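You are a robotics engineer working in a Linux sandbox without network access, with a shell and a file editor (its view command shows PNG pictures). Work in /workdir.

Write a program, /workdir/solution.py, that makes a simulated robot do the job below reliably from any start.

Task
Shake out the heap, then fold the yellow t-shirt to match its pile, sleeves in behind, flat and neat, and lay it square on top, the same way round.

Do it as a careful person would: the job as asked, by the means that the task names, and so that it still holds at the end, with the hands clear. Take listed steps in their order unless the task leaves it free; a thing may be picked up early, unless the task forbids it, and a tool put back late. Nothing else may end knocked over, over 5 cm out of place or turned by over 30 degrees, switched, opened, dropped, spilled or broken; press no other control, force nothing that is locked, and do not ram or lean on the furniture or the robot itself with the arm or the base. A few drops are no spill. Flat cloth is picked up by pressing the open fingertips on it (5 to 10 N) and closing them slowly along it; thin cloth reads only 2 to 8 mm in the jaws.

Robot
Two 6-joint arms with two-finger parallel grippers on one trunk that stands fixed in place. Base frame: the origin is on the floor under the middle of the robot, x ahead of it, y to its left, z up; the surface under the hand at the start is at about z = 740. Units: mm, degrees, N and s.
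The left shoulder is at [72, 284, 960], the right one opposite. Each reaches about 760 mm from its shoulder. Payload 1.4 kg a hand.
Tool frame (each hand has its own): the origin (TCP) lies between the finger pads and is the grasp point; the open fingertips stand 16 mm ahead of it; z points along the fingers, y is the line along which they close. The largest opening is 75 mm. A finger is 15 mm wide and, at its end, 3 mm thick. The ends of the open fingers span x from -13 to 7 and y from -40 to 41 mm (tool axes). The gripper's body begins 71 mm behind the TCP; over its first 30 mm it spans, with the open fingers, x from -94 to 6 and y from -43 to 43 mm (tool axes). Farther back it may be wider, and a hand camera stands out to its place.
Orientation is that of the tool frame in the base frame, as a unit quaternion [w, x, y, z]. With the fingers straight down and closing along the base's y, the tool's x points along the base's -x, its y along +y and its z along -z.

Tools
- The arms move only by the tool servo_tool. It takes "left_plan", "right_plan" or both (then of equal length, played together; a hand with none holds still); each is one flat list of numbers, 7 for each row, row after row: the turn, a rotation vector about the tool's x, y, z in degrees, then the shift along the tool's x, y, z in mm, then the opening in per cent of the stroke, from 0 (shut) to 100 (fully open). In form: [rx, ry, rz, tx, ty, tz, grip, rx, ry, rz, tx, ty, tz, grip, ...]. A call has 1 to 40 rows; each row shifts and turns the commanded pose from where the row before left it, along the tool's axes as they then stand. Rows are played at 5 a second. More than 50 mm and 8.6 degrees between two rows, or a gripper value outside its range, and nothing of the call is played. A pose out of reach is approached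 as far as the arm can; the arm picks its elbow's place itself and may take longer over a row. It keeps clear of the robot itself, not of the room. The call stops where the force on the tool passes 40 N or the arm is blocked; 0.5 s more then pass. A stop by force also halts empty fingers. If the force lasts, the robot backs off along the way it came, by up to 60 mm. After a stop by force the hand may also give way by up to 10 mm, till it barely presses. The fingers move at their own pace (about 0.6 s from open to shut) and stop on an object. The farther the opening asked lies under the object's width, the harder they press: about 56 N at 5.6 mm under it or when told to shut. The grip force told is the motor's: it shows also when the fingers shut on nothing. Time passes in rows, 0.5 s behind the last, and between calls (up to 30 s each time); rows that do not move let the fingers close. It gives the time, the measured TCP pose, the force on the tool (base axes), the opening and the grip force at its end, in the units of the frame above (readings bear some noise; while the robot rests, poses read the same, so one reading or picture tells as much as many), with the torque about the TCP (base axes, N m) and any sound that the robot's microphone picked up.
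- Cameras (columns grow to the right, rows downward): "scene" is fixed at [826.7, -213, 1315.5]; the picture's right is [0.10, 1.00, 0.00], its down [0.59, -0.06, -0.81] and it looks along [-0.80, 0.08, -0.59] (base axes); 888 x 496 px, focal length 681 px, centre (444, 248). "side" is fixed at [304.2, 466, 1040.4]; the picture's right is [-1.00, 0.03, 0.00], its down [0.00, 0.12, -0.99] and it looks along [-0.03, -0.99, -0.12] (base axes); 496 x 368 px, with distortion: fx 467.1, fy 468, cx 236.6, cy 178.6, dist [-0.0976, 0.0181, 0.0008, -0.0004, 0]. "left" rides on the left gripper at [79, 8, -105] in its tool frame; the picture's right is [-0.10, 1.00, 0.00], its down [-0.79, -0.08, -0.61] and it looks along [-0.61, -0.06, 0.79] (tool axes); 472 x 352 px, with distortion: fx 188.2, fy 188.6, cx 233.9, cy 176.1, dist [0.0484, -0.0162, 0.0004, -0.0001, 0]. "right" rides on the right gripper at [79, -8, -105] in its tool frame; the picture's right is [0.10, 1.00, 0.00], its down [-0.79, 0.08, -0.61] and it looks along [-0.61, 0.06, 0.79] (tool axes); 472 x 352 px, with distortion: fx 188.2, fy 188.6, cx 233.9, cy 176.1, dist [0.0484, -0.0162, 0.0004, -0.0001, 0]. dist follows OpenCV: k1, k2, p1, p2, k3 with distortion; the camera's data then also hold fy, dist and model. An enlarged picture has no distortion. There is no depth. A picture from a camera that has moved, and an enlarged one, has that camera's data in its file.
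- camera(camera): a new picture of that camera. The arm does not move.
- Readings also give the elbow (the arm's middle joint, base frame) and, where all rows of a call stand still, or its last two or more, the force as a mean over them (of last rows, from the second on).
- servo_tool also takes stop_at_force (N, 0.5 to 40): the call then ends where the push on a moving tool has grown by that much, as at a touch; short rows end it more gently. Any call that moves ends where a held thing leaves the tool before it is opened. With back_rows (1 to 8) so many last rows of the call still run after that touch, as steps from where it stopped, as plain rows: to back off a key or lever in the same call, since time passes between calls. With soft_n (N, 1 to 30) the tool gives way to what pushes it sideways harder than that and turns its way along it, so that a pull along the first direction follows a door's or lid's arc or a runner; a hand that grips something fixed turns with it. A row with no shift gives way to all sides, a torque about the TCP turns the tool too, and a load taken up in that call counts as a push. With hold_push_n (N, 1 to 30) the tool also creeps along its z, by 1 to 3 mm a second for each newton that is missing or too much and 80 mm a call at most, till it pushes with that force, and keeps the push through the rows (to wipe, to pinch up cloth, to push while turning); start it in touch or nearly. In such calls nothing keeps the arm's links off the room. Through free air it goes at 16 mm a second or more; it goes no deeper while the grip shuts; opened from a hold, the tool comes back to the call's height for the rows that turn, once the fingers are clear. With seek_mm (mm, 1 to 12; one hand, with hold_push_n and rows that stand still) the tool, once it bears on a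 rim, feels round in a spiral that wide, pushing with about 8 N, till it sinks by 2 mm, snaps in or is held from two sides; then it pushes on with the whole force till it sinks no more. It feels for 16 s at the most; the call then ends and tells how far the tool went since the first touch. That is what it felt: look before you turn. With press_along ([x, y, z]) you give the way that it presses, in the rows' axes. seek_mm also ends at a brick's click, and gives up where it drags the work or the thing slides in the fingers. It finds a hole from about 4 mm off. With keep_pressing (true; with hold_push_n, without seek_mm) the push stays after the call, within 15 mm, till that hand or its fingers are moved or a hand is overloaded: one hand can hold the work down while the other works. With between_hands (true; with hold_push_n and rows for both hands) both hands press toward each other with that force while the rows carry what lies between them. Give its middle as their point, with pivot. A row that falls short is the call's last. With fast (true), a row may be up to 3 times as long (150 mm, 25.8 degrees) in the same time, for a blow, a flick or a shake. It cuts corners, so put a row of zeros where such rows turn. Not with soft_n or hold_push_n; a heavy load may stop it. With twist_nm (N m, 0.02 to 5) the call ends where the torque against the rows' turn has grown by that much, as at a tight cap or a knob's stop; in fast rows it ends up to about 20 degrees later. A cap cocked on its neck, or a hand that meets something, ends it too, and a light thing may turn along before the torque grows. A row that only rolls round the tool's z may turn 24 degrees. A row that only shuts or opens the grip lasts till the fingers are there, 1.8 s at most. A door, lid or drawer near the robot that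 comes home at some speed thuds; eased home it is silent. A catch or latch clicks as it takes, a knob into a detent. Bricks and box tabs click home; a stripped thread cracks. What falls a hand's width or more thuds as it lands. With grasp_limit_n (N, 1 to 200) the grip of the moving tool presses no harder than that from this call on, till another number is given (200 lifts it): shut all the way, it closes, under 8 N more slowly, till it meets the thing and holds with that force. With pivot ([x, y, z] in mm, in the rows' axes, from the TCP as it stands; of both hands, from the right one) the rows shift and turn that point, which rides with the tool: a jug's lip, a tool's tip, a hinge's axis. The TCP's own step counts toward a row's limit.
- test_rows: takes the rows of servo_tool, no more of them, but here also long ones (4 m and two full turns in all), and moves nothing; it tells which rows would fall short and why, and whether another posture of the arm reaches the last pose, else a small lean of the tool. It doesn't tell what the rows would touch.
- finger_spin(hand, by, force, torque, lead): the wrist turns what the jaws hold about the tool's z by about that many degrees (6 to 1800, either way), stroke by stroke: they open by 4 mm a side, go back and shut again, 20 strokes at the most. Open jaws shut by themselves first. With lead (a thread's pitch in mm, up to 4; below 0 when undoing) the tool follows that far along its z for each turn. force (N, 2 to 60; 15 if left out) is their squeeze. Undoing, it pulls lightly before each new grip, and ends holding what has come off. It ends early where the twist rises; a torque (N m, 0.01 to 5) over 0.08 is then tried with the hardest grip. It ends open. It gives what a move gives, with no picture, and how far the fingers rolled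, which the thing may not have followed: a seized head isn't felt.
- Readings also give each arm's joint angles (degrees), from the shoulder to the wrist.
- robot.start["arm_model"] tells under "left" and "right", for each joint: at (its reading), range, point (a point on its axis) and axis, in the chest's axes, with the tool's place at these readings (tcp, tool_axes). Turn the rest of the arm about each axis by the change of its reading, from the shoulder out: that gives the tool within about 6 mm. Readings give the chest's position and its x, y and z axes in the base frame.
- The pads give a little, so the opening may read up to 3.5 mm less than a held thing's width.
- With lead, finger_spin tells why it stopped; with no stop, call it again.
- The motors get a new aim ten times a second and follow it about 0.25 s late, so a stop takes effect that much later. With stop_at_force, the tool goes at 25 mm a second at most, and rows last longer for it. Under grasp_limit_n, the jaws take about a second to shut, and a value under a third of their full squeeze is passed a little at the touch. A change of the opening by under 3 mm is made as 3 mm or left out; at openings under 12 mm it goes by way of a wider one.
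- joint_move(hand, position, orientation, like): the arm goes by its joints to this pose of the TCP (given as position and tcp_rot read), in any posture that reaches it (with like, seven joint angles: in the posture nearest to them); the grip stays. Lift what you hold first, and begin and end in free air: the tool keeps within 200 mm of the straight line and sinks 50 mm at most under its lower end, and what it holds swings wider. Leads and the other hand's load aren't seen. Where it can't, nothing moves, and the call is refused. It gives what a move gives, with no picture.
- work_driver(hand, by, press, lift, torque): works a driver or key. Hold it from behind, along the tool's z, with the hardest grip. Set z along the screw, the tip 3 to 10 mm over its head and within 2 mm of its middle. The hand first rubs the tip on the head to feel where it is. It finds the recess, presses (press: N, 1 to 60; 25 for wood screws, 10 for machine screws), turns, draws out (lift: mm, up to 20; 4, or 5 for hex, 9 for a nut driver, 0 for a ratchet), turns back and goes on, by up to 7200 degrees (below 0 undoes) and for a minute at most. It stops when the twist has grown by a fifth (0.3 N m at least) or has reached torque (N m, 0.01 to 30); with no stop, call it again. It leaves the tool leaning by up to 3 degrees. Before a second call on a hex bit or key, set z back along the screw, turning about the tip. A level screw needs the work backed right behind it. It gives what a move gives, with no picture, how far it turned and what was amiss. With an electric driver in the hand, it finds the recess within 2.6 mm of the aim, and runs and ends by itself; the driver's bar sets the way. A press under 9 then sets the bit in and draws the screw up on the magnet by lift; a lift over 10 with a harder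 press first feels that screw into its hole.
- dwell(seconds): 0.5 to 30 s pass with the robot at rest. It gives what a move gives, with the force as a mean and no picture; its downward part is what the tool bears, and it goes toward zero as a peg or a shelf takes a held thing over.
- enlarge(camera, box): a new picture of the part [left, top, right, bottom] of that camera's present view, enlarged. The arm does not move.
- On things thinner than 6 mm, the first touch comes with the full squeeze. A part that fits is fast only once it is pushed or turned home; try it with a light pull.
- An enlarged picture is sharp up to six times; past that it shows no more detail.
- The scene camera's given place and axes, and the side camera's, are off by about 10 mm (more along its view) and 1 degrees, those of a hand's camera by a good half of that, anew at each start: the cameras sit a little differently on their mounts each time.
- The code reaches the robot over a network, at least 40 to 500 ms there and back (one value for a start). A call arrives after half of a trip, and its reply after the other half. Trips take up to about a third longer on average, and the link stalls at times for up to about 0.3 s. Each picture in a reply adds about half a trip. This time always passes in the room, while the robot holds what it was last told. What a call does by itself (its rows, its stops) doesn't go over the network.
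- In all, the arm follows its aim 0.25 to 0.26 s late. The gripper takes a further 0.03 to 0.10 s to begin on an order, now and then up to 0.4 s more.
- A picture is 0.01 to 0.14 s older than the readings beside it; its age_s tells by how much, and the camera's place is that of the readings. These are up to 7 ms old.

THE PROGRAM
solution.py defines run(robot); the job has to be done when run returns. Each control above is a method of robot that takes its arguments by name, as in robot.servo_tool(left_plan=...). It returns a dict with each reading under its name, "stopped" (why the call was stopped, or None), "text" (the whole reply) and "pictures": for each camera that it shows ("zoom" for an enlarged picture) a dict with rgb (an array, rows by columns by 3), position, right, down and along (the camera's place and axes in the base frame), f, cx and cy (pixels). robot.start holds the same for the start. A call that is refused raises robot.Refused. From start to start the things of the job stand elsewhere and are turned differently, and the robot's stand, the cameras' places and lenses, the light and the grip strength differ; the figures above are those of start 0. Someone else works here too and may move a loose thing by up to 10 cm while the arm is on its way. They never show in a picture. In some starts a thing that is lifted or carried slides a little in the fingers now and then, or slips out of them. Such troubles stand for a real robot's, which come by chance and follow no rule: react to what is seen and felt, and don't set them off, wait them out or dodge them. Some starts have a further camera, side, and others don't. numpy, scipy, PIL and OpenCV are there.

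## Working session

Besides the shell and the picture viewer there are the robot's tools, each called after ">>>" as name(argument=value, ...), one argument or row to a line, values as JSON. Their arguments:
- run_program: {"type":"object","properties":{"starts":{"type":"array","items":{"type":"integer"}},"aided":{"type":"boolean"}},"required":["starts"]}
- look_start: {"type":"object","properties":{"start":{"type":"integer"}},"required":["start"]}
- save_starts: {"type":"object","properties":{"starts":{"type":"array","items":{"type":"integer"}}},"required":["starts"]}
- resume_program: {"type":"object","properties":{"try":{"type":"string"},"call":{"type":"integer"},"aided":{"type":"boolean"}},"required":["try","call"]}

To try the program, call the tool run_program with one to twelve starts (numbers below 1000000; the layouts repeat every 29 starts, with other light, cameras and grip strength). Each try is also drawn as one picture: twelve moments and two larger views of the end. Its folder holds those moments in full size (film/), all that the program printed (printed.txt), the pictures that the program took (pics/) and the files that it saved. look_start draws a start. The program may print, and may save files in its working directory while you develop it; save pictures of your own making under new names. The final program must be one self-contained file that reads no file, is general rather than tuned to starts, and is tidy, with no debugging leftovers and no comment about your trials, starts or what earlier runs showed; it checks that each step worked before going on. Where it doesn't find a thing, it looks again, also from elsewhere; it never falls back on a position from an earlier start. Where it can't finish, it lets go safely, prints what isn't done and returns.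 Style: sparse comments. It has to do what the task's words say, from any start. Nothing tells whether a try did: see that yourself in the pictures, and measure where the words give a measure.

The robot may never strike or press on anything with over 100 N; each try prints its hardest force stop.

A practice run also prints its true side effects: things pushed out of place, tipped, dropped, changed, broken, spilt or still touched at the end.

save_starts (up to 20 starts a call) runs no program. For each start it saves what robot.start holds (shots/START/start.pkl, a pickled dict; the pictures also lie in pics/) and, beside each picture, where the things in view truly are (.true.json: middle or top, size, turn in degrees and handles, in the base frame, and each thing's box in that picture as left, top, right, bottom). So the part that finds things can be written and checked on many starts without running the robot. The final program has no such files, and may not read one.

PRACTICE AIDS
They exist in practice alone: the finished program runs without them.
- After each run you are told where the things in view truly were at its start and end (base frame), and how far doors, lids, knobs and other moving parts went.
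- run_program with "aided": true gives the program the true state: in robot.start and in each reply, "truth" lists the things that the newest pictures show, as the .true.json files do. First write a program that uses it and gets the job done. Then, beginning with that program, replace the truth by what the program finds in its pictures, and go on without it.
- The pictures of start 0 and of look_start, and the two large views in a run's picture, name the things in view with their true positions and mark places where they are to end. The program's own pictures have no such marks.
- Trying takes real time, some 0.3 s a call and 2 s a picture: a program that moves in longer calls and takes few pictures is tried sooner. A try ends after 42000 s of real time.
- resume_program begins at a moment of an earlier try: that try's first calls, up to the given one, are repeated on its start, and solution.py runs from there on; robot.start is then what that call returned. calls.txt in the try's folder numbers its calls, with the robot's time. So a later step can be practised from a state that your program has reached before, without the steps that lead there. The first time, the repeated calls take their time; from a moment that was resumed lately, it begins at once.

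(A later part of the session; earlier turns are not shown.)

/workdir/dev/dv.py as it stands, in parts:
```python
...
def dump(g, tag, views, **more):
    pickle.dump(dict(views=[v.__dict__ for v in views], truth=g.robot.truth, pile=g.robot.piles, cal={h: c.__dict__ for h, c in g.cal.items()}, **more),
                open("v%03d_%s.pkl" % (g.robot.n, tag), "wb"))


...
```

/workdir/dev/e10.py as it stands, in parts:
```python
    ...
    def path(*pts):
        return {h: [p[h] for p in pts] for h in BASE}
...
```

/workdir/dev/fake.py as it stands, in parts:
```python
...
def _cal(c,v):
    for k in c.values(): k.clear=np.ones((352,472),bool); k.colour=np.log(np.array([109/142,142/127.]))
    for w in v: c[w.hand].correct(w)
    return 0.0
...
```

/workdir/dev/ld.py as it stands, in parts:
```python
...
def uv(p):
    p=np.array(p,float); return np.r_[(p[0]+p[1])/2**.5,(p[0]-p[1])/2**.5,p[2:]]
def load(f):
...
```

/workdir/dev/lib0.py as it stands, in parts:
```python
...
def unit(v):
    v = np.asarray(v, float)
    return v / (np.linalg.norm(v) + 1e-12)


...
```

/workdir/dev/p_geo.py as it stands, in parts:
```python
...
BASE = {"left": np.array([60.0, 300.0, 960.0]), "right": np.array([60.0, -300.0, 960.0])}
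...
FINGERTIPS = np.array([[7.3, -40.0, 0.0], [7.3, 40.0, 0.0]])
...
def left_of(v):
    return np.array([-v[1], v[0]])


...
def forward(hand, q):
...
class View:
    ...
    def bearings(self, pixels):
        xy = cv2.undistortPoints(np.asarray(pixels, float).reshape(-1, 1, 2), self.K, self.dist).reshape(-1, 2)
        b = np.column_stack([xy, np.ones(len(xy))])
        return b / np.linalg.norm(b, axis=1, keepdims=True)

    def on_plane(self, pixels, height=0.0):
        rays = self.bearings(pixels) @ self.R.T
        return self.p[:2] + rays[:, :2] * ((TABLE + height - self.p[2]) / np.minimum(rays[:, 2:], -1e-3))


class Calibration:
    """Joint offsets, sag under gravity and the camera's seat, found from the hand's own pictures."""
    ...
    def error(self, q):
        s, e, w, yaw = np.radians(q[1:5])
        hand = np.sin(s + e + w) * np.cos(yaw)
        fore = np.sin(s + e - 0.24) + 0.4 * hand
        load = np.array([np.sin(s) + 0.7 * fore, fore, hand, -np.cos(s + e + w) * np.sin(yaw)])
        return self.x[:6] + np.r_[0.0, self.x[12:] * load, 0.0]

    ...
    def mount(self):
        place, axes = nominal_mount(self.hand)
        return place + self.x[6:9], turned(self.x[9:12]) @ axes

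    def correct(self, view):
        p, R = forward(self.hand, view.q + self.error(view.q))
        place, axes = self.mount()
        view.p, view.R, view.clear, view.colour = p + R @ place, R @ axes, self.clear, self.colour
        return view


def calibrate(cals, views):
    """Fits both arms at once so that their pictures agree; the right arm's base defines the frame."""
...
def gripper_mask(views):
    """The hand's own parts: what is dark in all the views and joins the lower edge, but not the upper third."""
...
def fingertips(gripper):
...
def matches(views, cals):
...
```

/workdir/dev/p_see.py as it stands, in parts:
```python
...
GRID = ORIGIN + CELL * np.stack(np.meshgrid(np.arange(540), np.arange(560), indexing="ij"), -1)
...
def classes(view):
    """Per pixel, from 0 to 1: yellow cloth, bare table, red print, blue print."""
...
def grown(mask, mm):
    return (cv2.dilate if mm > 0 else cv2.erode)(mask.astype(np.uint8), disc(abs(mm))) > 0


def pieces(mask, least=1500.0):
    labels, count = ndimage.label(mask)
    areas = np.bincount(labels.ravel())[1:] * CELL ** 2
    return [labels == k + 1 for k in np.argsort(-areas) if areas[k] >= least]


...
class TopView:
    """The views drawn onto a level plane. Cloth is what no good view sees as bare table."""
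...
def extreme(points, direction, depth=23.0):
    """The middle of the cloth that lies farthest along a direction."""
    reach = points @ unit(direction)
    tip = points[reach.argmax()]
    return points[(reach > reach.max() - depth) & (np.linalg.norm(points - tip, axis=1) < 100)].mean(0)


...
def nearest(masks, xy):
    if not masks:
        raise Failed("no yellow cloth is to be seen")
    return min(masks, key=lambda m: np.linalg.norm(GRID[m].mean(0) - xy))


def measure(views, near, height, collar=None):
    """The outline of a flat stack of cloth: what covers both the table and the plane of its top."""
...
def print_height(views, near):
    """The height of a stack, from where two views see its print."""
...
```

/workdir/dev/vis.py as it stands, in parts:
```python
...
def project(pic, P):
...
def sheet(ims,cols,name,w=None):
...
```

```bash
cd /workdir/dev; cat > t_c54.py <<'E'
from ld import *
np.set_printoptions(precision=2)
for s in map(int,sys.argv[1:]):
    d=load(glob.glob('/workdir/runs/053_start%d/v*_cal.pkl'%s)[0])
    cal=d['cal']; V=[v for v in d['views']]
    fs=sorted(glob.glob('/workdir/runs/053_start%d/v*_shirt.pkl'%s))[:1]+sorted(glob.glob('/workdir/runs/053_start%d/v*_find.pkl'%s))[:1]
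    for f in fs: V+=load(f)['views']
    i,j,a,b=matches(V,cal)
    def res(x):
        P,R=[],[]
        for v,e in zip(V,x.reshape(-1,4)):
            c=cal[v.hand]
            p,Rt=forward(v.hand,v.q+c.error(v.q)+np.r_[e[0],0,0,e[1:]]); pl,ax=c.mount()
            P.append(p+Rt@pl); R.append(Rt@ax)
        P,R=np.array(P),np.array(R)
        ra, rb = np.einsum("nij,nj->ni", R[i], a), np.einsum("nij,nj->ni", R[j], b)
        na, nb = np.cross(P[i] - P[j], ra), np.cross(P[i] - P[j], rb)
        off=190 * np.sum(na * rb, 1) / np.sqrt(np.sum(na * na + nb * nb, 1) + 1)
        return off
    x=np.zeros(4*len(V))
    for sc in (4,1.5,.7):
        x=least_squares(lambda x:np.r_[np.sign(o:=res(x))*sc*np.sqrt(np.log1p((o/sc)**2)),x*0.5],x,max_nfev=6).x
    print(s,np.percentile(abs(res(x*0)),40),np.percentile(abs(res(x)),40))
    for k,(v,e) in enumerate(zip(V,x.reshape(-1,4))):
        if v.hand=='right': print(k,v.q.round(),e,((i==k)|(j==k)).sum())
E
python3 t_c54.py 0 6
```

```text
0 0.5526656683178646 0.19632020992067842
0 [-30.   0. 100.  80.  -0.  -0.] [-0.7  -0.33  0.28 -0.12] 307
1 [-28.  14.  80.  81.  15. -52.] [-0.46 -0.17  0.11  0.15] 231
2 [-26.  34.  62.  75.  20. -98.] [-1.41  1.98  1.39 -1.64] 60
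3 [ -4.  44.  53.  57.  -1. -56.] [-0.61  0.66  0.19 -0.51] 113
4 [ 11.  49.  39.  57. -18.   5.] [-0.58  1.47  0.28 -0.42] 167
5 [ 24.  35.  56.  67. -16.  52.] [-0.99  0.3  -0.14 -0.49] 210
6 [ 31.  12.  85.  76. -26. 102.] [-0.94  0.19 -0.34 -0.01] 261
7 [ 3. -2. 92. 80.  1. 39.] [-0.48 -0.21 -0.22 -0.04] 378
8 [-0. -4. 74. 79.  1.  0.] [ 0.15 -0.2  -0.6   0.25] 319
9 [ -2. -24. 123.  73.  23. -37.] [-0.05 -0.71 -0.43  0.82] 265
10 [ -2. -14. 126.  63. -22.  38.] [-0.97 -0.47  0.07 -0.49] 173
11 [-0. 32. 74. 84. -0.  0.] [-0.9  -0.22 -0.07 -0.1 ] 279
20 [10. -1. 97. 81.  1.  4.] [-0.27 -0.08 -0.28  0.15] 403
21 [10.  8. 87. 80.  1.  4.] [-0.38 -0.13 -0.22  0.01] 421
22 [ 9. 27. 61. 80.  1.  4.] [-0.44  0.02 -0.32 -0.09] 446
23 [ 7. 44. 37. 69.  1.  4.] [ 0.09  1.37 -0.8   0.36] 199
24 [20. 45. 34. 71.  1.  4.] [ 0.32  1.56 -0.35  0.13] 281
6 0.7163280934344529 0.2604366100443945
0 [-30.  -1. 100.  80.  -0.  -1.] [-2.06 -0.51  0.21 -0.67] 305
1 [-28.  14.  81.  80.  15. -53.] [-2.1  -0.2   0.25 -0.57] 247
2 [-25.  34.  62.  75.  20. -98.] [-2.39  0.97 -0.05  1.15] 159
3 [ -4.  44.  53.  57.  -1. -56.] [-1.18  1.3  -0.81  0.99] 147
4 [ 10.  48.  41.  56. -18.   5.] [-1.72  1.87 -0.82  0.49] 203
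5 [ 24.  35.  55.  68. -16.  52.] [-1.17  0.76 -1.39  0.89] 358
6 [ 32.  12.  85.  76. -26. 103.] [-2.4   0.09 -0.44 -0.59] 337
7 [ 4. -3. 93. 80.  1. 39.] [-1.55 -0.19 -0.57 -0.15] 393
8 [-0. -4. 74. 79.  0.  0.] [-1.14 -0.19 -0.63 -0.06] 347
9 [ -3. -24. 124.  72.  24. -38.] [-1.7  -0.5  -0.23 -0.19] 292
10 [ -2. -14. 126.  62. -22.  38.] [-1.47 -0.42 -0.44  0.25] 237
11 [-0. 31. 76. 83.  0.  0.] [-2.16 -0.21 -0.35 -0.5 ] 315
20 [ 5. -2. 98. 79. -0. -4.] [-1.53 -0.17 -0.42 -0.09] 421
21 [ 5. 14. 79. 79. -0. -4.] [-1.72 -0.09 -0.37 -0.23] 452
22 [ 5. 33. 53. 78. -1. -3.] [-2.38  1.27 -0.27  0.45] 345
23 [ 4. 44. 35. 69. -0. -4.] [ 0.02  1.83 -2.82  2.3 ] 216
24 [18. 45. 34. 70. -0. -4.] [-1.7   1.68 -0.64  0.49] 346
```

```bash
cd /workdir/dev; cat > t_c55.py <<'E'
from ld import *
np.set_printoptions(precision=2)
def data(s):
    f='/tmp/m53_%d.pkl'%s
    d=load(glob.glob('/workdir/runs/053_start%d/v*_cal.pkl'%s)[0])
    cal=d['cal']; V=[v for v in d['views'] if v.hand=='right']
    fs=sorted(glob.glob('/workdir/runs/053_start%d/v*_shirt.pkl'%s))[:1]+sorted(glob.glob('/workdir/runs/053_start%d/v*_find.pkl'%s))[:1]
    for g in fs: V+=load(g)['views']
    if not os.path.exists(f): pickle.dump(matches(V,cal),open(f,'wb'))
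    return cal['right'],V,pickle.load(open(f,'rb'))
def fit(s,spread,extra,n):
    c,V,(i,j,a,b)=data(s)
    tips=V[0].bearings(fingertips(gripper_mask(V[:12])))
    def res(x):
        c.x=x[:16]; P,R=[],[]; pl,ax=c.mount()
        for v in V:
            p,Rt=forward('right',v.q+c.error(v.q)+extra(x[16:],v.q))
            P.append(p+Rt@pl); R.append(Rt@ax)
        P,R=np.array(P),np.array(R)
        ra, rb = np.einsum("nij,nj->ni", R[i], a), np.einsum("nij,nj->ni", R[j], b)
        na, nb = np.cross(P[i] - P[j], ra), np.cross(P[i] - P[j], rb)
        return 190 * np.sum(na * rb, 1) / np.sqrt(np.sum(na * na + nb * nb, 1) + 1), np.r_[x[0]*50,np.cross(FINGERTIPS - pl, tips @ ax.T).ravel() * 3,(x[:16]-c.MEAN)/spread*3,x[16:]]
    x=np.r_[c.x,np.zeros(n)]; r0=np.percentile(abs(res(x)[0]),[40,70])
    for sc in (4,1.5,.7):
        def rb(x):
            o,r=res(x); return np.r_[np.sign(o)*sc*np.sqrt(np.log1p((o/sc)**2)),r]
        x=least_squares(rb,x,x_scale=np.r_[spread,np.ones(n)],max_nfev=25).x
    print(s,r0,np.percentile(abs(res(x)[0]),[40,70]),x)
if __name__=='__main__':
  S=Calibration.SPREAD
  W=np.r_[1.5,2,2,4,3,5,[7]*3,[.6]*3,[.5]*4]
  for s in (0,6,3,2):
    fit(s,S,lambda e,q:0,0)
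    fit(s,W,lambda e,q:0,0)
    fit(s,W,lambda e,q:e*(q-[0,15,80,75,0,0])/50,6)
E
python3 t_c55.py
```

```text
0 [0.53 1.71] [0.38 1.5 ] [ 0.    0.    0.64  3.75 -0.8  -3.94  2.84  3.38 -7.33 -0.13  0.17 -0.06  0.    0.04  0.63 -0.59]
0 [0.53 1.71] [0.38 1.31] [-0.    0.08  0.53  3.9  -0.9  -3.79  2.41  3.55 -6.25 -0.06  0.08 -0.08  0.54  0.1   0.89 -0.83]
0 [0.53 1.71] [0.39 1.15] [ 0.   -0.06  1.35  4.24 -1.06 -3.66  1.81  3.54 -4.54 -0.08 -0.08 -0.08 -0.06  0.07  0.68 -0.57  0.3   0.58 -0.53 -0.86 -0.53 -0.12]
6 [0.69 4.41] [0.59 4.43] [ 0.    0.    0.33  5.13  0.91  3.26 -0.37 -1.95 -3.23  0.15  0.02  0.01  0.    0.01  0.62 -0.52]
6 [0.69 4.41] [0.56 4.54] [-0.    0.77 -0.7   6.02  0.8   3.4  -0.44 -1.77 -2.71  0.22 -0.06 -0.03  0.39 -0.11  0.64 -0.42]
6 [0.69 4.41] [0.57 4.54] [-0.    0.69 -0.29  5.89  0.62  3.47 -0.32 -2.07 -3.05  0.1  -0.07 -0.06  0.03  0.04  0.74 -0.53 -0.02  0.74 -0.12  0.64  0.56 -0.44]
3 [0.5  6.16] [0.45 6.49] [-0.    0.   -0.35 -2.38 -0.95 -2.04  4.14 -4.54  1.38 -0.43  0.11 -0.05  0.   -0.01  0.58 -0.54]
3 [0.5  6.16] [0.38 6.09] [ 0.    0.22 -0.52 -2.11 -1.08 -1.94  3.41 -4.36  1.93 -0.35  0.17 -0.06  0.38 -0.04  0.45 -0.52]
3 [0.5  6.16] [0.39 6.  ] [ 0.    0.44 -0.7  -2.06 -1.02 -1.91  3.29 -4.24  2.   -0.3   0.17 -0.06  0.04 -0.02  0.64 -0.55 -0.27  0.57  0.17  0.28  0.02 -0.05]
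2 [0.44 2.48] [0.42 2.37] [-0.    0.    0.48  2.98 -1.18  0.98 -0.63  0.82  1.04 -0.1  -0.24  0.02  0.    0.02  0.61 -0.54]
2 [0.44 2.48] [0.41 2.35] [ 0.    0.57  0.16  3.23 -1.27  1.06 -0.31  0.86  1.24 -0.08 -0.39  0.04  0.22 -0.05  0.62 -0.54]
2 [0.44 2.48] [0.4  2.28] [-0.    0.46  0.13  3.31 -1.2   1.05 -0.57  0.91  1.41 -0.07 -0.37  0.04 -0.01 -0.02  0.72 -0.54 -0.29  0.61  0.09  0.26  0.07 -0.15]
```

```bash
cd /workdir/runs; ls 053_start6/pics | sed -n '1,12p' | tr '\n' ' '; ls 053_start6/pics | wc -l; sed -n 58,68p 053_start6/calls.txt | cut -c1-150; f=$(ls 053_start6/pics/*right.json | sed -n 30p); cat $f | tr -d ' \n' | cut -c1-700
```

```text
000_left.json 000_left.png 000_right.json 000_right.png 000_scene.json 000_scene.png 000_side.json 000_side.png 003_right.json 003_right.png 006_right.json 006_right.png 122
58 106.0 s servo_tool
59 106.4 s camera
60 108.9 s servo_tool
61 109.3 s camera
62 110.9 s servo_tool
63 111.2 s camera
64 112.9 s servo_tool
65 113.4 s camera
66 116.5 s servo_tool
67 116.9 s camera
68 117.5 s camera
{"position":[453.2,-307.9,1080.9],"right":[-0.1661,0.9824,-0.0859],"down":[0.388,0.1452,0.9102],"along":[0.9066,0.1179,-0.4053],"f":188.2,"cx":233.9,"cy":176.1,"fy":188.6,"dist":[0.0484,-0.0162,0.0004,-0.0001,0],"model":"radial","age_s":0.039}
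```

```bash
cd /workdir/dev; cat e35.py | head -70; echo -----; sed -n 1,45p e42.py; diff e42.py e45.py | head -30; grep -h "held\|folded" ../runs/04[25]_start3/log.txt ../runs/036_start3/log.txt | cut -c1-120
```

```text
def run(robot):
    g, _ = begin(robot)
    peek(g, "flat", g.middle)
    shape = fit_shirt(g.mask, None)
    far = np.sign(shape.across @ g.into)
    g.fold_hem_corner(shape, far)
    peek(g, "flat1", g.middle)
    g.fold_sleeve(shape, far)
    peek(g, "flat2", g.middle)
    shape = refit(shape, g.mask, -far)
    say(uv(shape.neck), heading(shape.down))
    p = shape.place((far * 45, 195))
    g.slide(p, p + g.into * 55, 0)
    peek(g, "flat3", g.middle)
    shape = refit(Shape(shape.neck + g.into * 45, shape.down), g.mask, -far)
    say(uv(shape.neck), heading(shape.down))
    g.fold_hem_corner(shape, -far)
    peek(g, "flat4", g.middle)
    g.fold_sleeve(shape, -far)
    peek(g, "strip", g.middle, -170, 120)
-----


def run(robot):
    g, _ = begin(robot)
    g.level = 41.0
    g.look_at_shirt("flat")
    strip = g.fold_sides(fit_shirt(g.mask, None))
    say(uv(strip.middle), strip.size, 45 - heading(strip.collar))
    goal = strip.moved(strip.middle + g.into * (g.edge + 108 - strip.middle @ g.into), wrap(heading(g.along) - heading(strip.collar)))
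    g.shove(strip, goal, 6)
    g.middle = goal.middle
    g.look_at_shirt("strip2")
    strip = Box(g.mask, g.along)
    g.fold_in_half(strip)
    pack = boxed(g, "half", strip.middle - 110 * strip.collar, 22, -strip.collar)
    goal = pack.moved(T(15, 500), wrap(heading(g.into) - heading(pack.collar)))
    g.shove(pack, goal, 16)
    home = pile = boxed(g, "pile", g.pile.middle, g.level)
    goal = pile.moved(T(255, 500), wrap(heading(g.into) - heading(pile.collar)))
    for _ in range(3):
        g.draw_pile(pile, goal)
        pile = boxed(g, "pile", goal.middle, g.level)
        if np.linalg.norm(pile.middle - goal.middle) < 22 and abs(pile.turn_to(goal)) < 9:
            break
    pack = boxed(g, "pack", T(20, 500), 22, g.into)
    checkpoint(g, home=home.__dict__, pile=pile.__dict__, pack=pack.__dict__)
9c9
<     goal = strip.moved(strip.middle + g.into * (g.edge + 108 - strip.middle @ g.into), wrap(heading(g.along) - heading(strip.collar)))
---
>     goal = strip.moved(strip.middle + g.into * (g.edge + 112 - strip.middle @ g.into), wrap(heading(g.along) - heading(strip.collar)))
15,26c15,16
<     pack = boxed(g, "half", strip.middle - 110 * strip.collar, 22, -strip.collar)
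<     goal = pack.moved(T(15, 500), wrap(heading(g.into) - heading(pack.collar)))
<     g.shove(pack, goal, 16)
<     home = pile = boxed(g, "pile", g.pile.middle, g.level)
<     goal = pile.moved(T(255, 500), wrap(heading(g.into) - heading(pile.collar)))
<     for _ in range(3):
<         g.draw_pile(pile, goal)
<         pile = boxed(g, "pile", goal.middle, g.level)
<         if np.linalg.norm(pile.middle - goal.middle) < 22 and abs(pile.turn_to(goal)) < 9:
<             break
<     pack = boxed(g, "pack", T(20, 500), 22, g.into)
<     checkpoint(g, home=home.__dict__, pile=pile.__dict__, pack=pack.__dict__)
---
>     g.middle = strip.middle - 110 * strip.collar
>     g.look_at_shirt("half")
    held at 120.52 369.65
folded   #107 t=127.2 r uv [-60. 576. 755.] err [3. 2. 1.] F [-0.  1.  1.] open 1.9 st [ 36. -19. -79.]
    held at [207. 103.]
folded   #121 t=144.9 r uv [230. 553. 759.] err [3. 2. 6.] F [-1. -1.  1.] open 2.2 st [ 20. -35. -45.]
    held at 129.02 347.98
folded   #149 t=176.1 r uv [-30. 536. 758.] err [1. 1. 5.] F [-0. -2.  1.] open 2.2 st [-34.  22. -50.]
    held at [-195.  103.]
folded   #163 t=193.0 r uv [213. 647. 760.] err [ 3. -4.  7.] F [-1. -1.  1.] open 2.2 st [ 12.  31. -57.]
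    held at 119.27 371.13
folded   #107 t=127.1 r uv [-70. 582. 754.] err [1. 0. 1.] F [-0. -0.  1.] open 1.9 st [ 37. -17. -81.]
    held at 208.29 103.34
folded   #121 t=144.8 r uv [205. 548. 759.] err [3. 1. 6.] F [ 0. -0.  0.] open 2.2 st [ 21. -35. -47.]
    held at 115.57 367.96
folded   #150 t=177.5 r uv [-32. 468. 754.] err [1. 2. 1.] F [ 0. -1.  1.] open 2.2 st [-26.  32. -33.]
    held at 202.88 113.26
folded   #164 t=193.9 r uv [162. 642. 760.] err [3. 1. 7.] F [-1. -3.  1.] open 2.2 st [  6.  35. -46.]
    held at 123.07 368.25
folded   #106 t=126.8 r uv [-50. 558. 755.] err [5. 1. 2.] F [-0.  1.  0.] open 1.9 st [ 36. -20. -77.]
    held at [193. 118.]
folded   #119 t=143.7 r uv [238. 560. 759.] err [6. 1. 6.] F [-1. -1.  0.] open 1.9 st [ 21. -35. -38.]
    held at 117.29 366.55
folded   #146 t=174.3 r uv [-45. 532. 756.] err [3. 1. 3.] F [-1. -1.  0.] open 1.9 st [-35.  20. -53.]
    held at [-207.  110.]
folded   #159 t=190.4 r uv [225. 630. 759.] err [ 3. -2.  6.] F [-2. -2.  1.] open 2.2 st [ 11.  31. -55.]
```

```bash
cd /workdir/runs; grep -h -i "pile\|drawn" 046_start3/log.txt 048_start3/log.txt 042_start3/log.txt 031_start0/log.txt 031_start7/log.txt 031_start5/log.txt| cut -c1-150 | head -60; python3 - <<'E'
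import pickle
d=pickle.load(open('/workdir/dev/piles.pkl','rb')); print(str(d)[:300])
E
```

```text
   PILE []
   PILE [([509.0, 546.0, 770.0], -132.0, 0), ([513.0, 540.0, 750.0], -134.0, 0)]
== pile #217 t=258 top 780.0 open 0.31
== pile #217 [511. 550.] theta 90 [158. 191.] fill 0.94
on pile  #219 t=262.9 r uv [455. 519. 776.] err [18.  7. 42.] F [ 0. -0.  3.] open 0.0 st [58. -0. 90.]
drawn    #220 t=266.4 r uv [247. 451. 770.] err [21. 10. 36.] F [2. 1. 4.] open 0.0 st [58. -0. 90.]
   PILE [([301.0, 479.0, 770.0], -132.0, 0), ([307.0, 474.0, 750.0], -135.0, 0)]
== pile #225 t=272 top 779.0 open 0.31
== pile #225 [305. 486.] theta 90 [160. 188.] fill 0.95
on pile  #227 t=276.2 r uv [305. 436. 772.] err [16.  6. 31.] F [ 0. -1.  3.] open 0.0 st [58. -0. 90.]
drawn    #228 t=277.5 r uv [281. 421. 771.] err [20. 12. 30.] F [1. 1. 1.] open 0.0 st [58. -0. 90.]
   PILE [([282.0, 467.0, 770.0], -131.0, 0), ([288.0, 462.0, 750.0], -133.0, 0)]
== pile #233 t=283 top 779.0 open 0.31
== pile #233 [284. 473.] theta 86 [162. 189.] fill 0.95
   PILE [([282.0, 467.0, 770.0], -131.0, 0), ([288.0, 462.0, 750.0], -133.0, 0)]
   PILE [([282.0, 467.0, 770.0], -131.0, 0), ([288.0, 462.0, 750.0], -133.0, 0)]
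   PILE [([496.0, 581.0, 770.0], -155.0, 0), ([488.0, 561.0, 750.0], -157.0, 0)]
   PILE [([509.0, 546.0, 770.0], -132.0, 0), ([513.0, 540.0, 750.0], -134.0, 0)]
== pile #204 t=240 top 784.0 open 0.3
== pile #204 [512. 551.] theta 90 [158. 194.] fill 0.95
   PILE [([508.0, 545.0, 770.0], -132.0, 0), ([513.0, 540.0, 750.0], -134.0, 0)]
== pile #213 t=253 top 784.0 open 0.3
== pile #213 [508. 550.] theta 87 [158. 192.] fill 0.94
   PILE [([509.0, 546.0, 770.0], -132.0, 0), ([513.0, 540.0, 750.0], -134.0, 0)]
== pile #222 t=266 top 784.0 open 0.3
== pile #222 [511. 554.] theta 90 [160. 188.] fill 0.95
   PILE [([509.0, 546.0, 770.0], -132.0, 0)]
== pile #231 t=280 top 784.0 open 0.3
== pile #231 [509. 549.] theta 90 [158. 191.] fill 0.95
   PILE [([509.0, 546.0, 770.0], -132.0, 0), ([513.0, 540.0, 750.0], -134.0, 0)]
   PILE [([509.0, 546.0, 770.0], -132.0, 0), ([513.0, 540.0, 750.0], -134.0, 0)]
== pile #210 t=252 top 787.0 open 0.26
== pile #210 [509. 549.] theta 87 [160. 192.] fill 0.94
on pile  #212 t=255.9 r uv [452. 539. 779.] err [ 8.  2. 21.] F [-0.  0.  1.] open 0.0 st [58. -0. 90.]
drawn    #213 t=259.8 r uv [197. 487. 752.] err [-1. -2. -6.] F [ 1. -0.  0.] open 0.0 st [58. -0. 90.]
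   PILE [([420.0, 532.0, 770.0], -136.0, 0), ([501.0, 537.0, 750.0], -135.0, 0)]
== pile #218 t=265 top 787.0 open 0.26
== pile #218 [453. 541.] theta 91 [202. 184.] fill 0.94
on pile  #220 t=269.6 r uv [399. 527. 774.] err [ 7.  2. 14.] F [ 1. -1. -1.] open 0.0 st [58. -0. 90.]
drawn    #221 t=272.8 r uv [199. 485. 756.] err [ 1. -3. -3.] F [ 0. -0. -2.] open 0.0 st [58. -0. 90.]
   PILE [([384.0, 523.0, 765.0], -134.0, 10), ([501.0, 537.0, 750.0], -135.0, 0)]
== pile #226 t=278 top 787.0 open 0.26
== pile #226 [430. 533.] theta 95 [252. 183.] fill 0.94
on pile  #229 t=283.7 r uv [375. 514. 769.] err [ 9.  1. 17.] F [ 1. -1.  1.] open 0.0 st [58. -0. 90.]
drawn    #230 t=286.5 r uv [203. 487. 755.] err [ 6. -1.  2.] F [ 1.  1. -1.] open 0.0 st [58. -0. 90.]
   PILE [([263.0, 485.0, 750.0], -115.0, 0), ([501.0, 537.0, 750.0], -135.0, 0)]
== pile #235 t=292 top 787.0 open 0.26
== pile #235 [252. 490.] theta 70 [151. 172.] fill 0.95
   PILE [([263.0, 485.0, 750.0], -115.0, 0)]
edge 345.8365387423533 [ -1. 100.] heap [ 90. 441.] pile [441. 630.] fit 0.5891261800917402
   PILE [([471.0, 641.0, 770.0], -136.0, 0), ([476.0, 634.0, 750.0], -138.0, 0)]
   PILE [([385.0, 518.0, 770.0], -138.0, 0), ([409.0, 529.0, 750.0], -131.0, 0)]
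   PILE [([462.0, 629.0, 770.0], -127.0, 0), ([528.0, 592.0, 750.0], -123.0, 0)]
edge 357.6543539952728 [  1. 100.] heap [110. 451.] pile [476. 627.] fit 0.42514205687324613
   PILE [([475.0, 634.0, 770.0], -161.0, 0), ([482.0, 626.0, 750.0], -164.0, 0)]
   PILE [([376.0, 515.0, 770.0], -136.0, 0), ([421.0, 533.0, 750.0], -115.0, 0)]
   PILE [([482.0, 625.0, 770.0], -142.0, 0), ([491.0, 610.0, 750.0], -120.0, 0)]
edge 445.6339076966593 [  1. 100.] heap [ 59. 549.] pile [450. 585.] fit 0.3686029748725875
   PILE [([455.0, 604.0, 770.0], -134.0, 0), ([460.0, 599.0, 750.0], -136.0, 0)]
   PILE [([375.0, 595.0, 770.0], -135.0, 0), ([404.0, 601.0, 750.0], -129.0, 0)]
{0: {'name': 'folded yellow t-shirt', 'centre': [786.0, -120.0, 770.0], 'size': [180.0, 199.0, 20.0], 'yaw': -136.0, 'tilt': 0, 'foot_top_z': [760.0, 781.0]}, 1: {'name': 'folded yellow t-shirt', 'centre': [780.0, -96.0, 770.0], 'size': [180.0, 199.0, 20.0], 'yaw': -141.0, 'tilt': 0, 'foot_top_z': [
```

```bash
cd /workdir/dev; cat > t_c56.py <<'E'
from ld import *
import ld
np.set_printoptions(precision=1)
orig=ld.matches
for s in map(int,sys.argv[1:]):
    d=load(glob.glob('/workdir/runs/053_start%d/v*_cal.pkl'%s)[0])
    M=orig(d['views'],d['cal']); ld.matches=lambda *a:M
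    f=load(sorted(glob.glob('/workdir/runs/053_start%d/v*_find.pkl'%s))[0])
    sh=load(sorted(glob.glob('/workdir/runs/053_start%d/v*_shirt.pkl'%s))[2])
    for name,m12,s12,s3 in (('now',0,.02,1.8),('sag',.38,.1,3)):
        Calibration.MEAN[12]=m12; Calibration.SPREAD[12]=s12; Calibration.SPREAD[3]=s3
        cal={h:Calibration(h) for h in BASE}
        fit=calibrate(cal,d['views'])
        V=[cal['right'].correct(v) for v in f['views']]
        P=np.array(f['pile']['centre'][:2])
        lv=print_height(V,P); b=measure(V,P,41)
        S=[cal['right'].correct(v) for v in sh['views']]
        t=sh['truth']['yellow t-shirt']; C=np.array(t['own_corners'])[:2,:2]; mid=C.mean(0); ac=unit(C[1]-C[0]); dn=left_of(ac)*np.sign(left_of(ac)@(mid-t['centre'][:2]))
        out=[]
        for v in S:
            top=TopView([v],4); m=nearest(pieces(top.cloth&~grown(b.mask,14),9000),np.array(t['centre'][:2])); G=GRID[m]
            e=np.mean([extreme(G[np.linalg.norm(G-c,axis=1)<70],dn+k*ac,8)-c for c,k in zip(C,(-1,1))],0) if all((np.linalg.norm(G-c,axis=1)<40).any() for c in C) else np.zeros(2)+99
            out.append(uv(e))
        print(s,name,'fit %.2f'%fit,'level',lv,'pile err',uv(b.middle-P),'hem err',*out)
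E
python3 t_c56.py 0 6 3 > /tmp/a.txt & python3 t_c56.py 21 2 5 > /tmp/b.txt; wait; cat /tmp/a.txt /tmp/b.txt
```

```text
0 now fit 0.55 level 56.0 pile err [-8.  2.] hem err [-18.8   4. ] [-19.1   1.8] [-14.3  12.3]
0 sag fit 0.45 level 50.0 pile err [-18.2  -4.6] hem err [-24.4   0.7] [-25.8  -1.7] [-20.2   9.2]
6 now fit 0.69 level 38.0 pile err [  9.4 -11.8] hem err [140.   0.] [140.   0.] [140.   0.]
6 sag fit 0.58 level 32.0 pile err [  1.2 -17.5] hem err [140.   0.] [140.   0.] [140.   0.]
3 now fit 0.39 level 42.0 pile err [3.2 3.5] hem err [-0.2  5.2] [140.   0.] [140.   0.]
3 sag fit 0.32 level 34.0 pile err [-8.5 -0.7] hem err [0.7 2.6] [140.   0.] [140.   0.]
21 now fit 0.38 level 38.0 pile err [-4.4 -5.9] hem err [28.9 18.9] [ 4.4 11.9] [ 2.4 11.9]
21 sag fit 0.31 level 32.0 pile err [-11.1 -11.2] hem err [26.8 16.3] [-3.4  6.7] [-5.8  7. ]
2 now fit 0.52 level 42.0 pile err [ -9.4 -13.3] hem err [-16.6  -8.1] [-15.9  -7.9] [140.   0.]
2 sag fit 0.38 level 36.0 pile err [-16.4 -18.2] hem err [-19.5 -12.3] [-19.4 -12.1] [140.   0.]
5 now fit 0.41 level 38.0 pile err [  0.7 -17. ] hem err [-1.7 -4.3] [-1.4 -5.8] [140.   0.]
5 sag fit 0.34 level 32.0 pile err [ -9.9 -22.2] hem err [-5.  -8.8] [ -4.9 -10.1] [140.   0.]
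```

```bash
cd /workdir/dev; cat > t_red.py <<'E'
from ld import *
np.set_printoptions(precision=0)
ims=[]
for s in (0,6,21,3,2,5):
    d=load(glob.glob('/workdir/runs/053_start%d/v*_cal.pkl'%s)[0])
    sh=load(sorted(glob.glob('/workdir/runs/053_start%d/v*_shirt.pkl'%s))[0])
    c=np.array(d['truth']['yellow t-shirt']['centre'][:2]); out=[]
    for k,v in enumerate(d['views']+sh['views']):
        px=np.argwhere((classes(v)[...,2]>.5)&v.clear)[:,::-1]
        if len(px):
            P=v.on_plane(px,25); P=P[np.linalg.norm(P-c,axis=1)<120]
            if len(P)>3: out.append('%d:%d%s'%(k,len(P),uv(np.median(P,0)-c)))
    print(s,*out)
    if s in (0,3):
        for v in (d['views'][7],d['views'][13],d['views'][16],sh['views'][0],sh['views'][2]):
            x,y=v.project(np.r_[c,780]).astype(int); im=np.pad(v.rgb,((100,100),(100,100),(0,0)))[y+20:y+180,x+20:x+180]
            ims.append(cv2.resize(im,(300,300),interpolation=cv2.INTER_CUBIC))
sheet(ims,5,'a')
E
python3 t_red.py
```

```text
0 3:36[43. 10.] 5:66[39. 13.] 13:46[41. 12.] 14:103[38. 12.]
6 5:31[46.  2.] 13:27[46.  9.] 14:63[43.  9.]
21 5:190[52. 23.] 13:22[61. 18.] 14:46[55. 19.]
3 0:156[-53.  -7.] 1:96[-53.  -9.] 2:4[-56. -11.] 7:94[-53.  -7.] 9:217[-53.  -8.] 10:336[-53.  -7.] 11:121[-51. -10.] 15:27[-54. -12.] 16:209[-53.  -5.] 17:91[-52.  -7.] 20:77[-53.  -7.] 21:94[-52.  -8.]
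2 0:103[-72. -26.] 1:120[-70. -28.] 2:18[-69. -33.] 7:47[-72. -25.] 9:317[-70. -25.] 10:169[-70. -23.] 11:54[-74. -27.] 16:148[-73. -18.] 17:5[-67. -16.] 20:79[-71. -25.] 21:93[-72. -26.]
5 0:80[-59. -24.] 1:111[-56. -25.] 2:51[-54. -32.] 7:33[-59. -23.] 9:299[-56. -24.] 10:95[-59. -20.] 11:67[-58. -26.] 16:80[-61. -15.] 17:75[-58. -20.] 20:59[-58. -24.] 21:81[-57. -24.]
```

View /workdir/v/a.jpg

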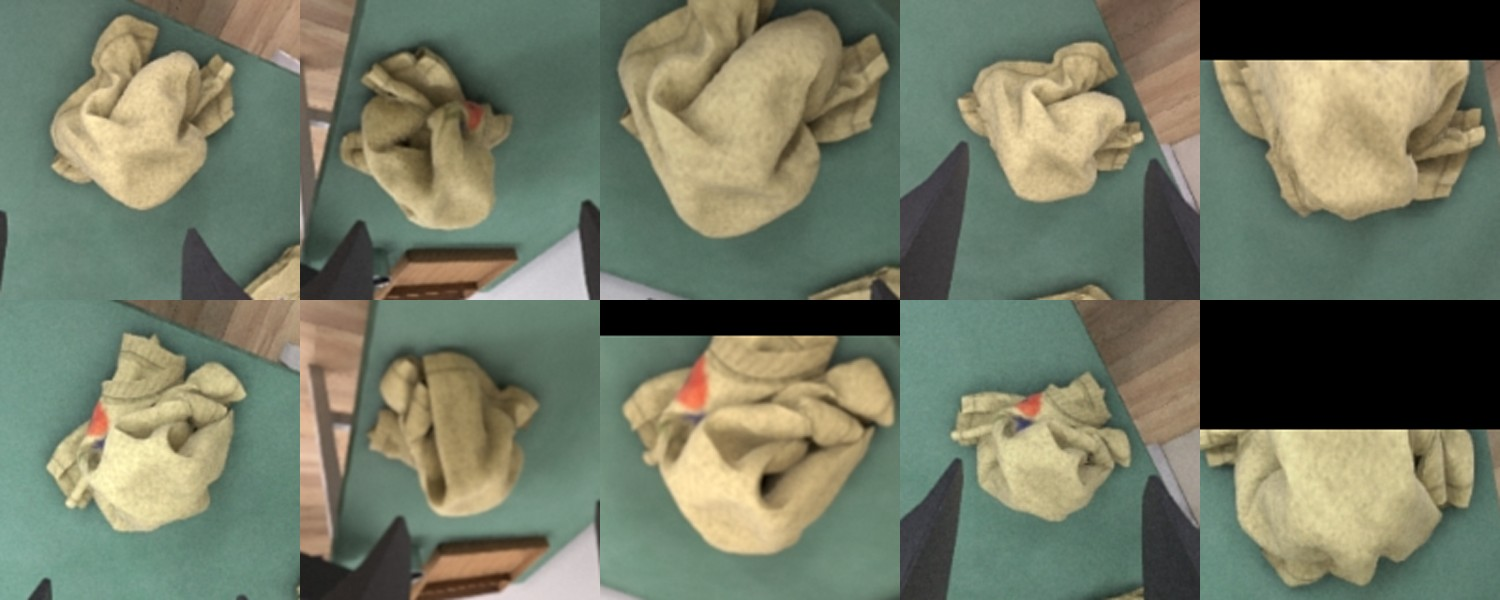

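```bash
cd /workdir/runs; grep -h " l uv\|aim left" 053_start5/log.txt | sed -n '1,4p;7,18p' | cut -c1-130; echo; grep -h " l uv\|aim left" 053_start2/log.txt | sed -n '19,30p' | cut -c1-130; echo; grep -h " l uv\|aim left" 053_start3/log.txt | sed -n '7,10p' | cut -c1-130; echo;  grep -h " l uv\|aim left" 053_start6/log.txt | sed -n '7,18p' | cut -c1-130; echo; grep -h " l uv\|aim left" 024_start3/log.txt | cut -c1-130; cd ../dev; python3 - <<'E'
import cv2,glob
from vis import sheet
ims=[]
for s,ns in ((5,(105,111,116)),(2,(144,150,155)),(3,(85,)),(6,(93,))):
    for n in ns:
        f=glob.glob('/workdir/runs/053_start%d/pics/%03d_left.png'%(s,n))
        if f: ims.append(cv2.resize(cv2.imread(f[0])[110:260,150:330,::-1],None,fx=2.2,fy=2.2,interpolation=cv2.INTER_CUBIC))
sheet(ims,4,'a')
E
```

```text
    aim left [ 4. -6.] 0.98 [2. 1. 3.]
pressed  #69 t=108.5 l uv [118. 490. 749.] err [-2. 19. 27.] F [1. 1. 4.] open 30.1 st [44. -0. -0.]
closed   #70 t=110.0 l uv [110. 489. 748.] err [ 2. 23. 30.] F [-0.  1.  5.] open 2.4 st [44. -0. -0.]
pinched  #71 t=111.1 l uv [107. 484. 762.] err [3. 2. 5.] F [ 1. -4.  1.] open 2.4 st [44. -0. -0.]
    aim left [-6.  6.] 0.96 [-4.  3. -0.]
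pressed  #107 t=159.2 l uv [137. 536. 750.] err [-2. 12. 28.] F [ 0. -2.  4.] open 35.4 st [ 60.   3. -12.]
closed   #108 t=160.7 l uv [123. 534. 748.] err [ 4. 13. 29.] F [ 1. -1.  3.] open 0.0 st [ 60.   3. -12.]
pinched  #109 t=161.8 l uv [121. 541. 767.] err [ 0. -1.  6.] F [-0. -4.  2.] open 0.0 st [ 60.   3. -12.]
    aim left [-8. 10.] 0.97 [ 0. -1.  9.]
pressed  #112 t=165.2 l uv [130. 529. 750.] err [-4. 15. 29.] F [-1.  4.  1.] open 35.0 st [60.  5. -9.]
closed   #113 t=166.8 l uv [122. 526. 748.] err [ 8. 14. 29.] F [ 1. -0.  4.] open 0.0 st [60.  5. -9.]
pinched  #114 t=167.7 l uv [120. 527. 760.] err [ 4. -4. -1.] F [ 1. -3.  1.] open 0.0 st [60.  5. -9.]
    aim left [-10.  10.] 0.97 [ 1. -0.  7.]
pressed  #117 t=171.1 l uv [123. 529. 749.] err [-2. 16. 27.] F [-1. -1.  4.] open 35.0 st [60.  8. -7.]
closed   #118 t=172.6 l uv [111. 525. 748.] err [ 6. 15. 29.] F [ 1. -2.  4.] open 0.0 st [60.  8. -7.]
pinched  #119 t=173.6 l uv [107. 529. 767.] err [ 1. -1.  6.] F [ 1. -4.  1.] open 0.0 st [60.  8. -7.]

    aim left [-2.  4.] 0.98 [3. 0. 6.]
pressed  #146 t=205.7 l uv [209. 499. 749.] err [ 1. 14. 27.] F [ 1. -3.  6.] open 32.4 st [ 48. -12.  -1.]
closed   #147 t=207.6 l uv [208. 500. 747.] err [19. 20. 28.] F [ 2. -4.  5.] open 0.0 st [ 47. -12.  -1.]
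pinched  #148 t=208.6 l uv [194. 502. 765.] err [2. 2. 5.] F [-0.  0.  0.] open 0.0 st [ 47. -12.  -1.]
    aim left [-0.  4.] 0.98 [ 6. -5. 17.]
pressed  #151 t=212.0 l uv [203. 493. 748.] err [-0. 14. 25.] F [ 1. -5.  8.] open 32.8 st [48. -9.  1.]
closed   #152 t=213.5 l uv [204. 495. 747.] err [19. 20. 27.] F [ 2. -3.  6.] open 0.0 st [48. -9.  1.]
pinched  #153 t=214.4 l uv [193. 496. 768.] err [4. 3. 8.] F [-0. -2. -0.] open 0.0 st [48. -9.  1.]
    aim left [-0.  4.] 0.98 [ 5. -4. 14.]
pressed  #156 t=217.8 l uv [195. 493. 747.] err [-1. 13. 24.] F [-0. -4.  7.] open 32.8 st [48. -6.  3.]
closed   #157 t=219.3 l uv [189. 493. 747.] err [11. 18. 28.] F [ 2. -1.  5.] open 0.0 st [48. -6.  3.]
pinched  #158 t=220.3 l uv [186. 495. 765.] err [5. 1. 5.] F [ 1. -3.  0.] open 0.0 st [48. -6.  3.]

    aim left [-2.  4.] 0.98 [ 9. -1. 16.]
pressed  #87 t=117.5 l uv [173. 502. 751.] err [ 3. 17. 28.] F [ 0. -1.  4.] open 39.2 st [48. -5. -8.]
closed   #88 t=119.1 l uv [143. 501. 750.] err [-5. 20. 29.] F [-0.  1.  4.] open 1.9 st [48. -5. -8.]
pinched  #89 t=120.0 l uv [148. 502. 765.] err [-3.  0.  4.] F [-0. -0. -0.] open 1.9 st [49. -5. -7.]

    aim left [  6. -10.] 0.98 [ 1. -2.  6.]
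pressed  #95 t=161.2 l uv [122. 415. 749.] err [-2. 10. 26.] F [-0. -1.  9.] open 37.0 st [ 29.   0. -20.]
closed   #96 t=162.8 l uv [122. 415. 747.] err [18. 10. 26.] F [ 2. -2.  9.] open 0.0 st [ 29.   0. -20.]
pinched  #97 t=163.9 l uv [111. 417. 757.] err [ 6. -2. -2.] F [ 1. -2.  1.] open 0.0 st [ 29.   0. -20.]
    aim left [14. -8.] 0.97 [ 2. -2.  7.]
pressed  #100 t=167.8 l uv [117. 418. 748.] err [-7.  9. 25.] F [-1. -3.  9.] open 37.0 st [ 28.   4. -18.]
closed   #101 t=169.5 l uv [121. 417. 747.] err [17.  8. 26.] F [ 2. -2.  8.] open 0.0 st [ 28.   4. -18.]
pinched  #102 t=170.6 l uv [112. 422. 760.] err [ 7. -0.  2.] F [ 1. -3. -0.] open 0.0 st [ 28.   4. -18.]
    aim left [ 14. -10.] 0.96 [ 2. -2.  4.]
pressed  #105 t=174.7 l uv [108. 425. 747.] err [-7. 15. 24.] F [-1. -2.  6.] open 37.0 st [ 27.   7. -17.]
closed   #106 t=176.4 l uv [ 90. 430. 749.] err [-6. 20. 29.] F [-1.  2.  5.] open 2.2 st [ 27.   7. -17.]
pinched  #107 t=177.5 l uv [ 95. 424. 761.] err [-1.  0.  3.] F [ 0. -2. -1.] open 2.2 st [ 29.   7. -17.]

    aim left [ 2. -4.] 0.95 [-2. -1.  7.]
pressed  #51 t=51.8 l uv [176. 405. 746.] err [-4.  7. 22.] F [ 1. -2.  3.] open 30.0 st [22.  0.  0.]
pinched  #52 t=53.7 l uv [177. 401. 756.] err [-3. -1.  1.] F [ 0. -1.  0.] open 2.6 st [22.  0.  0.]
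hung     #58 t=61.3 l uv [ 238.  347. 1165.] err [-2.  7. -5.] F [-0.  2.  0.] open 2.6 st [ 51.   0. -30.]
laid     #64 t=69.0 l uv [-61. 338. 758.] err [ 9. 11. 12.] F [ 2. -2.  1.] open 2.6 st [ 30. -25. -30.]
    aim left [ 4. -4.] 0.97 [2. 5. 9.]
pressed  #77 t=83.5 l uv [158. 489. 749.] err [ 3. 10. 26.] F [ 1. -2.  2.] open 30.3 st [42.  0.  0.]
pinched  #78 t=90.0 l uv [156. 490. 762.] err [2. 0. 5.] F [ 1. -3.  1.] open 3.0 st [42.  0.  0.]
hung     #82 t=95.4 l uv [ 255.  410. 1161.] err [-5.  8. -9.] F [-0.  2.  0.] open 3.0 st [60.  0. 11.]
laid     #86 t=103.6 l uv [-30. 400. 757.] err [ 6. 10. 10.] F [ 1. -1.  1.] open 3.0 st [ 38. -25. -17.]Traceback (most recent call last):
  File "<stdin>", line 8, in <module>
  File "/workdir/dev/vis.py", line 24, in sheet
    h=max(i.shape[0] for i in ims); w=max(i.shape[1] for i in ims)
ValueError: max() iterable argument is empty
```

View /workdir/v/a.jpg

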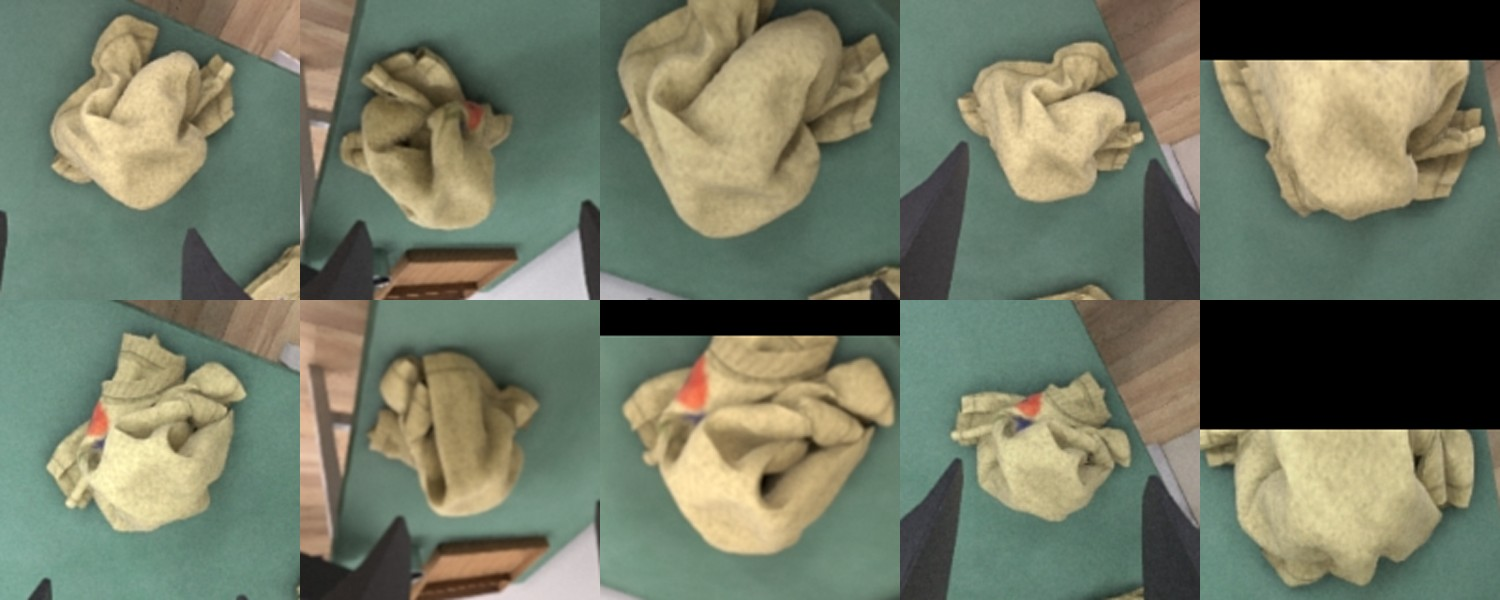

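```bash
cd /workdir/dev; cat > t_lv.py <<'E'
from ld import *
def ph(views, near):
    heights, spots = np.arange(10, 100, 1.0), []
    for view in views:
        red=classes(view)[..., 2]
        labels,count=ndimage.label((red > 0.5) & view.clear)
        blobs=[np.argwhere(labels==k+1)[:,::-1] for k in range(count)]
        blobs=[b for b in blobs if np.linalg.norm(view.on_plane(b,40).mean(0)-near)<110]
        b=max(blobs,key=len)
        print([len(x) for x in blobs],b.mean(0),end=' ')
        spots.append([view.on_plane(b, height).mean(0) for height in heights])
    d=np.linalg.norm(np.subtract(*spots), axis=1)
    return heights[d.argmin()],d.min().round(1)
for s in (0,6,21,3,2,5):
    for f in sorted(glob.glob('/workdir/runs/053_start%d/v*_find.pkl'%s))[:6]:
        d=load(f); P=np.array(d['pile']['centre'][:2])
        try: print(s,f[-13:-9],*ph(d['views'],P),uv(P))
        except Exception as e: print(e)
E
python3 t_lv.py
```

```text
[73] [258.5 140.4] [80] [181.5 126.6] 0 v051 59.0 1.3 [470.9 640.6]
[41] [419.  216.6] [17] [261.7 248.2] 0 v242 26.0 0.2 [473.8 640.6]
[71] [256.6 135.5] [80] [183.8 131.7] 0 v246 56.0 1.1 [473.8 640.6]
[199] [240.7 119.6] [252] [149.6  97.2] 0 v255 33.0 0.6 [244.  509.8]
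[161] [274.4 104.5] [178] [178.6  91.8] 0 v263 44.0 1.1 [365.6 651.2]
[145] [257.4 110. ] [168] [172.6  97.5] 0 v267 44.0 1.3 [365.6 651.2]
[88] [264.5 125.7] [97] [187.8 118. ] 6 v051 40.0 2.5 [414.4 667.5]
[57] [264.7 139.7] [62] [191.1 135.4] 6 v059 56.0 5.0 [467.4 673.9]
[160] [271.2 102.9] [189] [180.2  90.8] 21 v051 40.0 0.2 [338. 659.]
[60] [255.6 138.5] [73] [180.  130.2] 21 v059 54.0 0.4 [468.8 678.1]
[67] [263.3 136.2] [73] [188.4 132. ] 3 v051 43.0 1.1 [509.1 545.9]
[31] [407.2 222.8] [11] [250.3 255.5] 3 v195 13.0 1.6 [509.1 545.9]
[66] [258.2 134.4] [76] [183.7 126.9] 3 v199 50.0 0.1 [509.1 545.9]
[129] [267.  135.9] [149] [175.9 126.6] 3 v208 32.0 0.6 [337.3 497.1]
[302] [274.7  72.8] [411] [166.2  49.2] 3 v212 45.0 1.0 [337.3 497.1]
[238] [264.8 100.8] [288] [172.7  84.7] 3 v221 35.0 0.1 [258.1 468.8]
[169] [271.5  99.2] [190] [178.7  88.7] 2 v051 44.0 0.5 [376.2 620.8]
[53] [256.9 145.4] [63] [184.5 139.5] 2 v059 53.0 1.0 [521.1 635.7]
[90] [262.1 123.1] [95] [187.  118.7] 5 v051 41.0 0.5 [455.4 603.9]
[59] [258.  141.1] [59] [188.1 137.6] 5 v059 51.0 0.4 [515.5 607.4]
```

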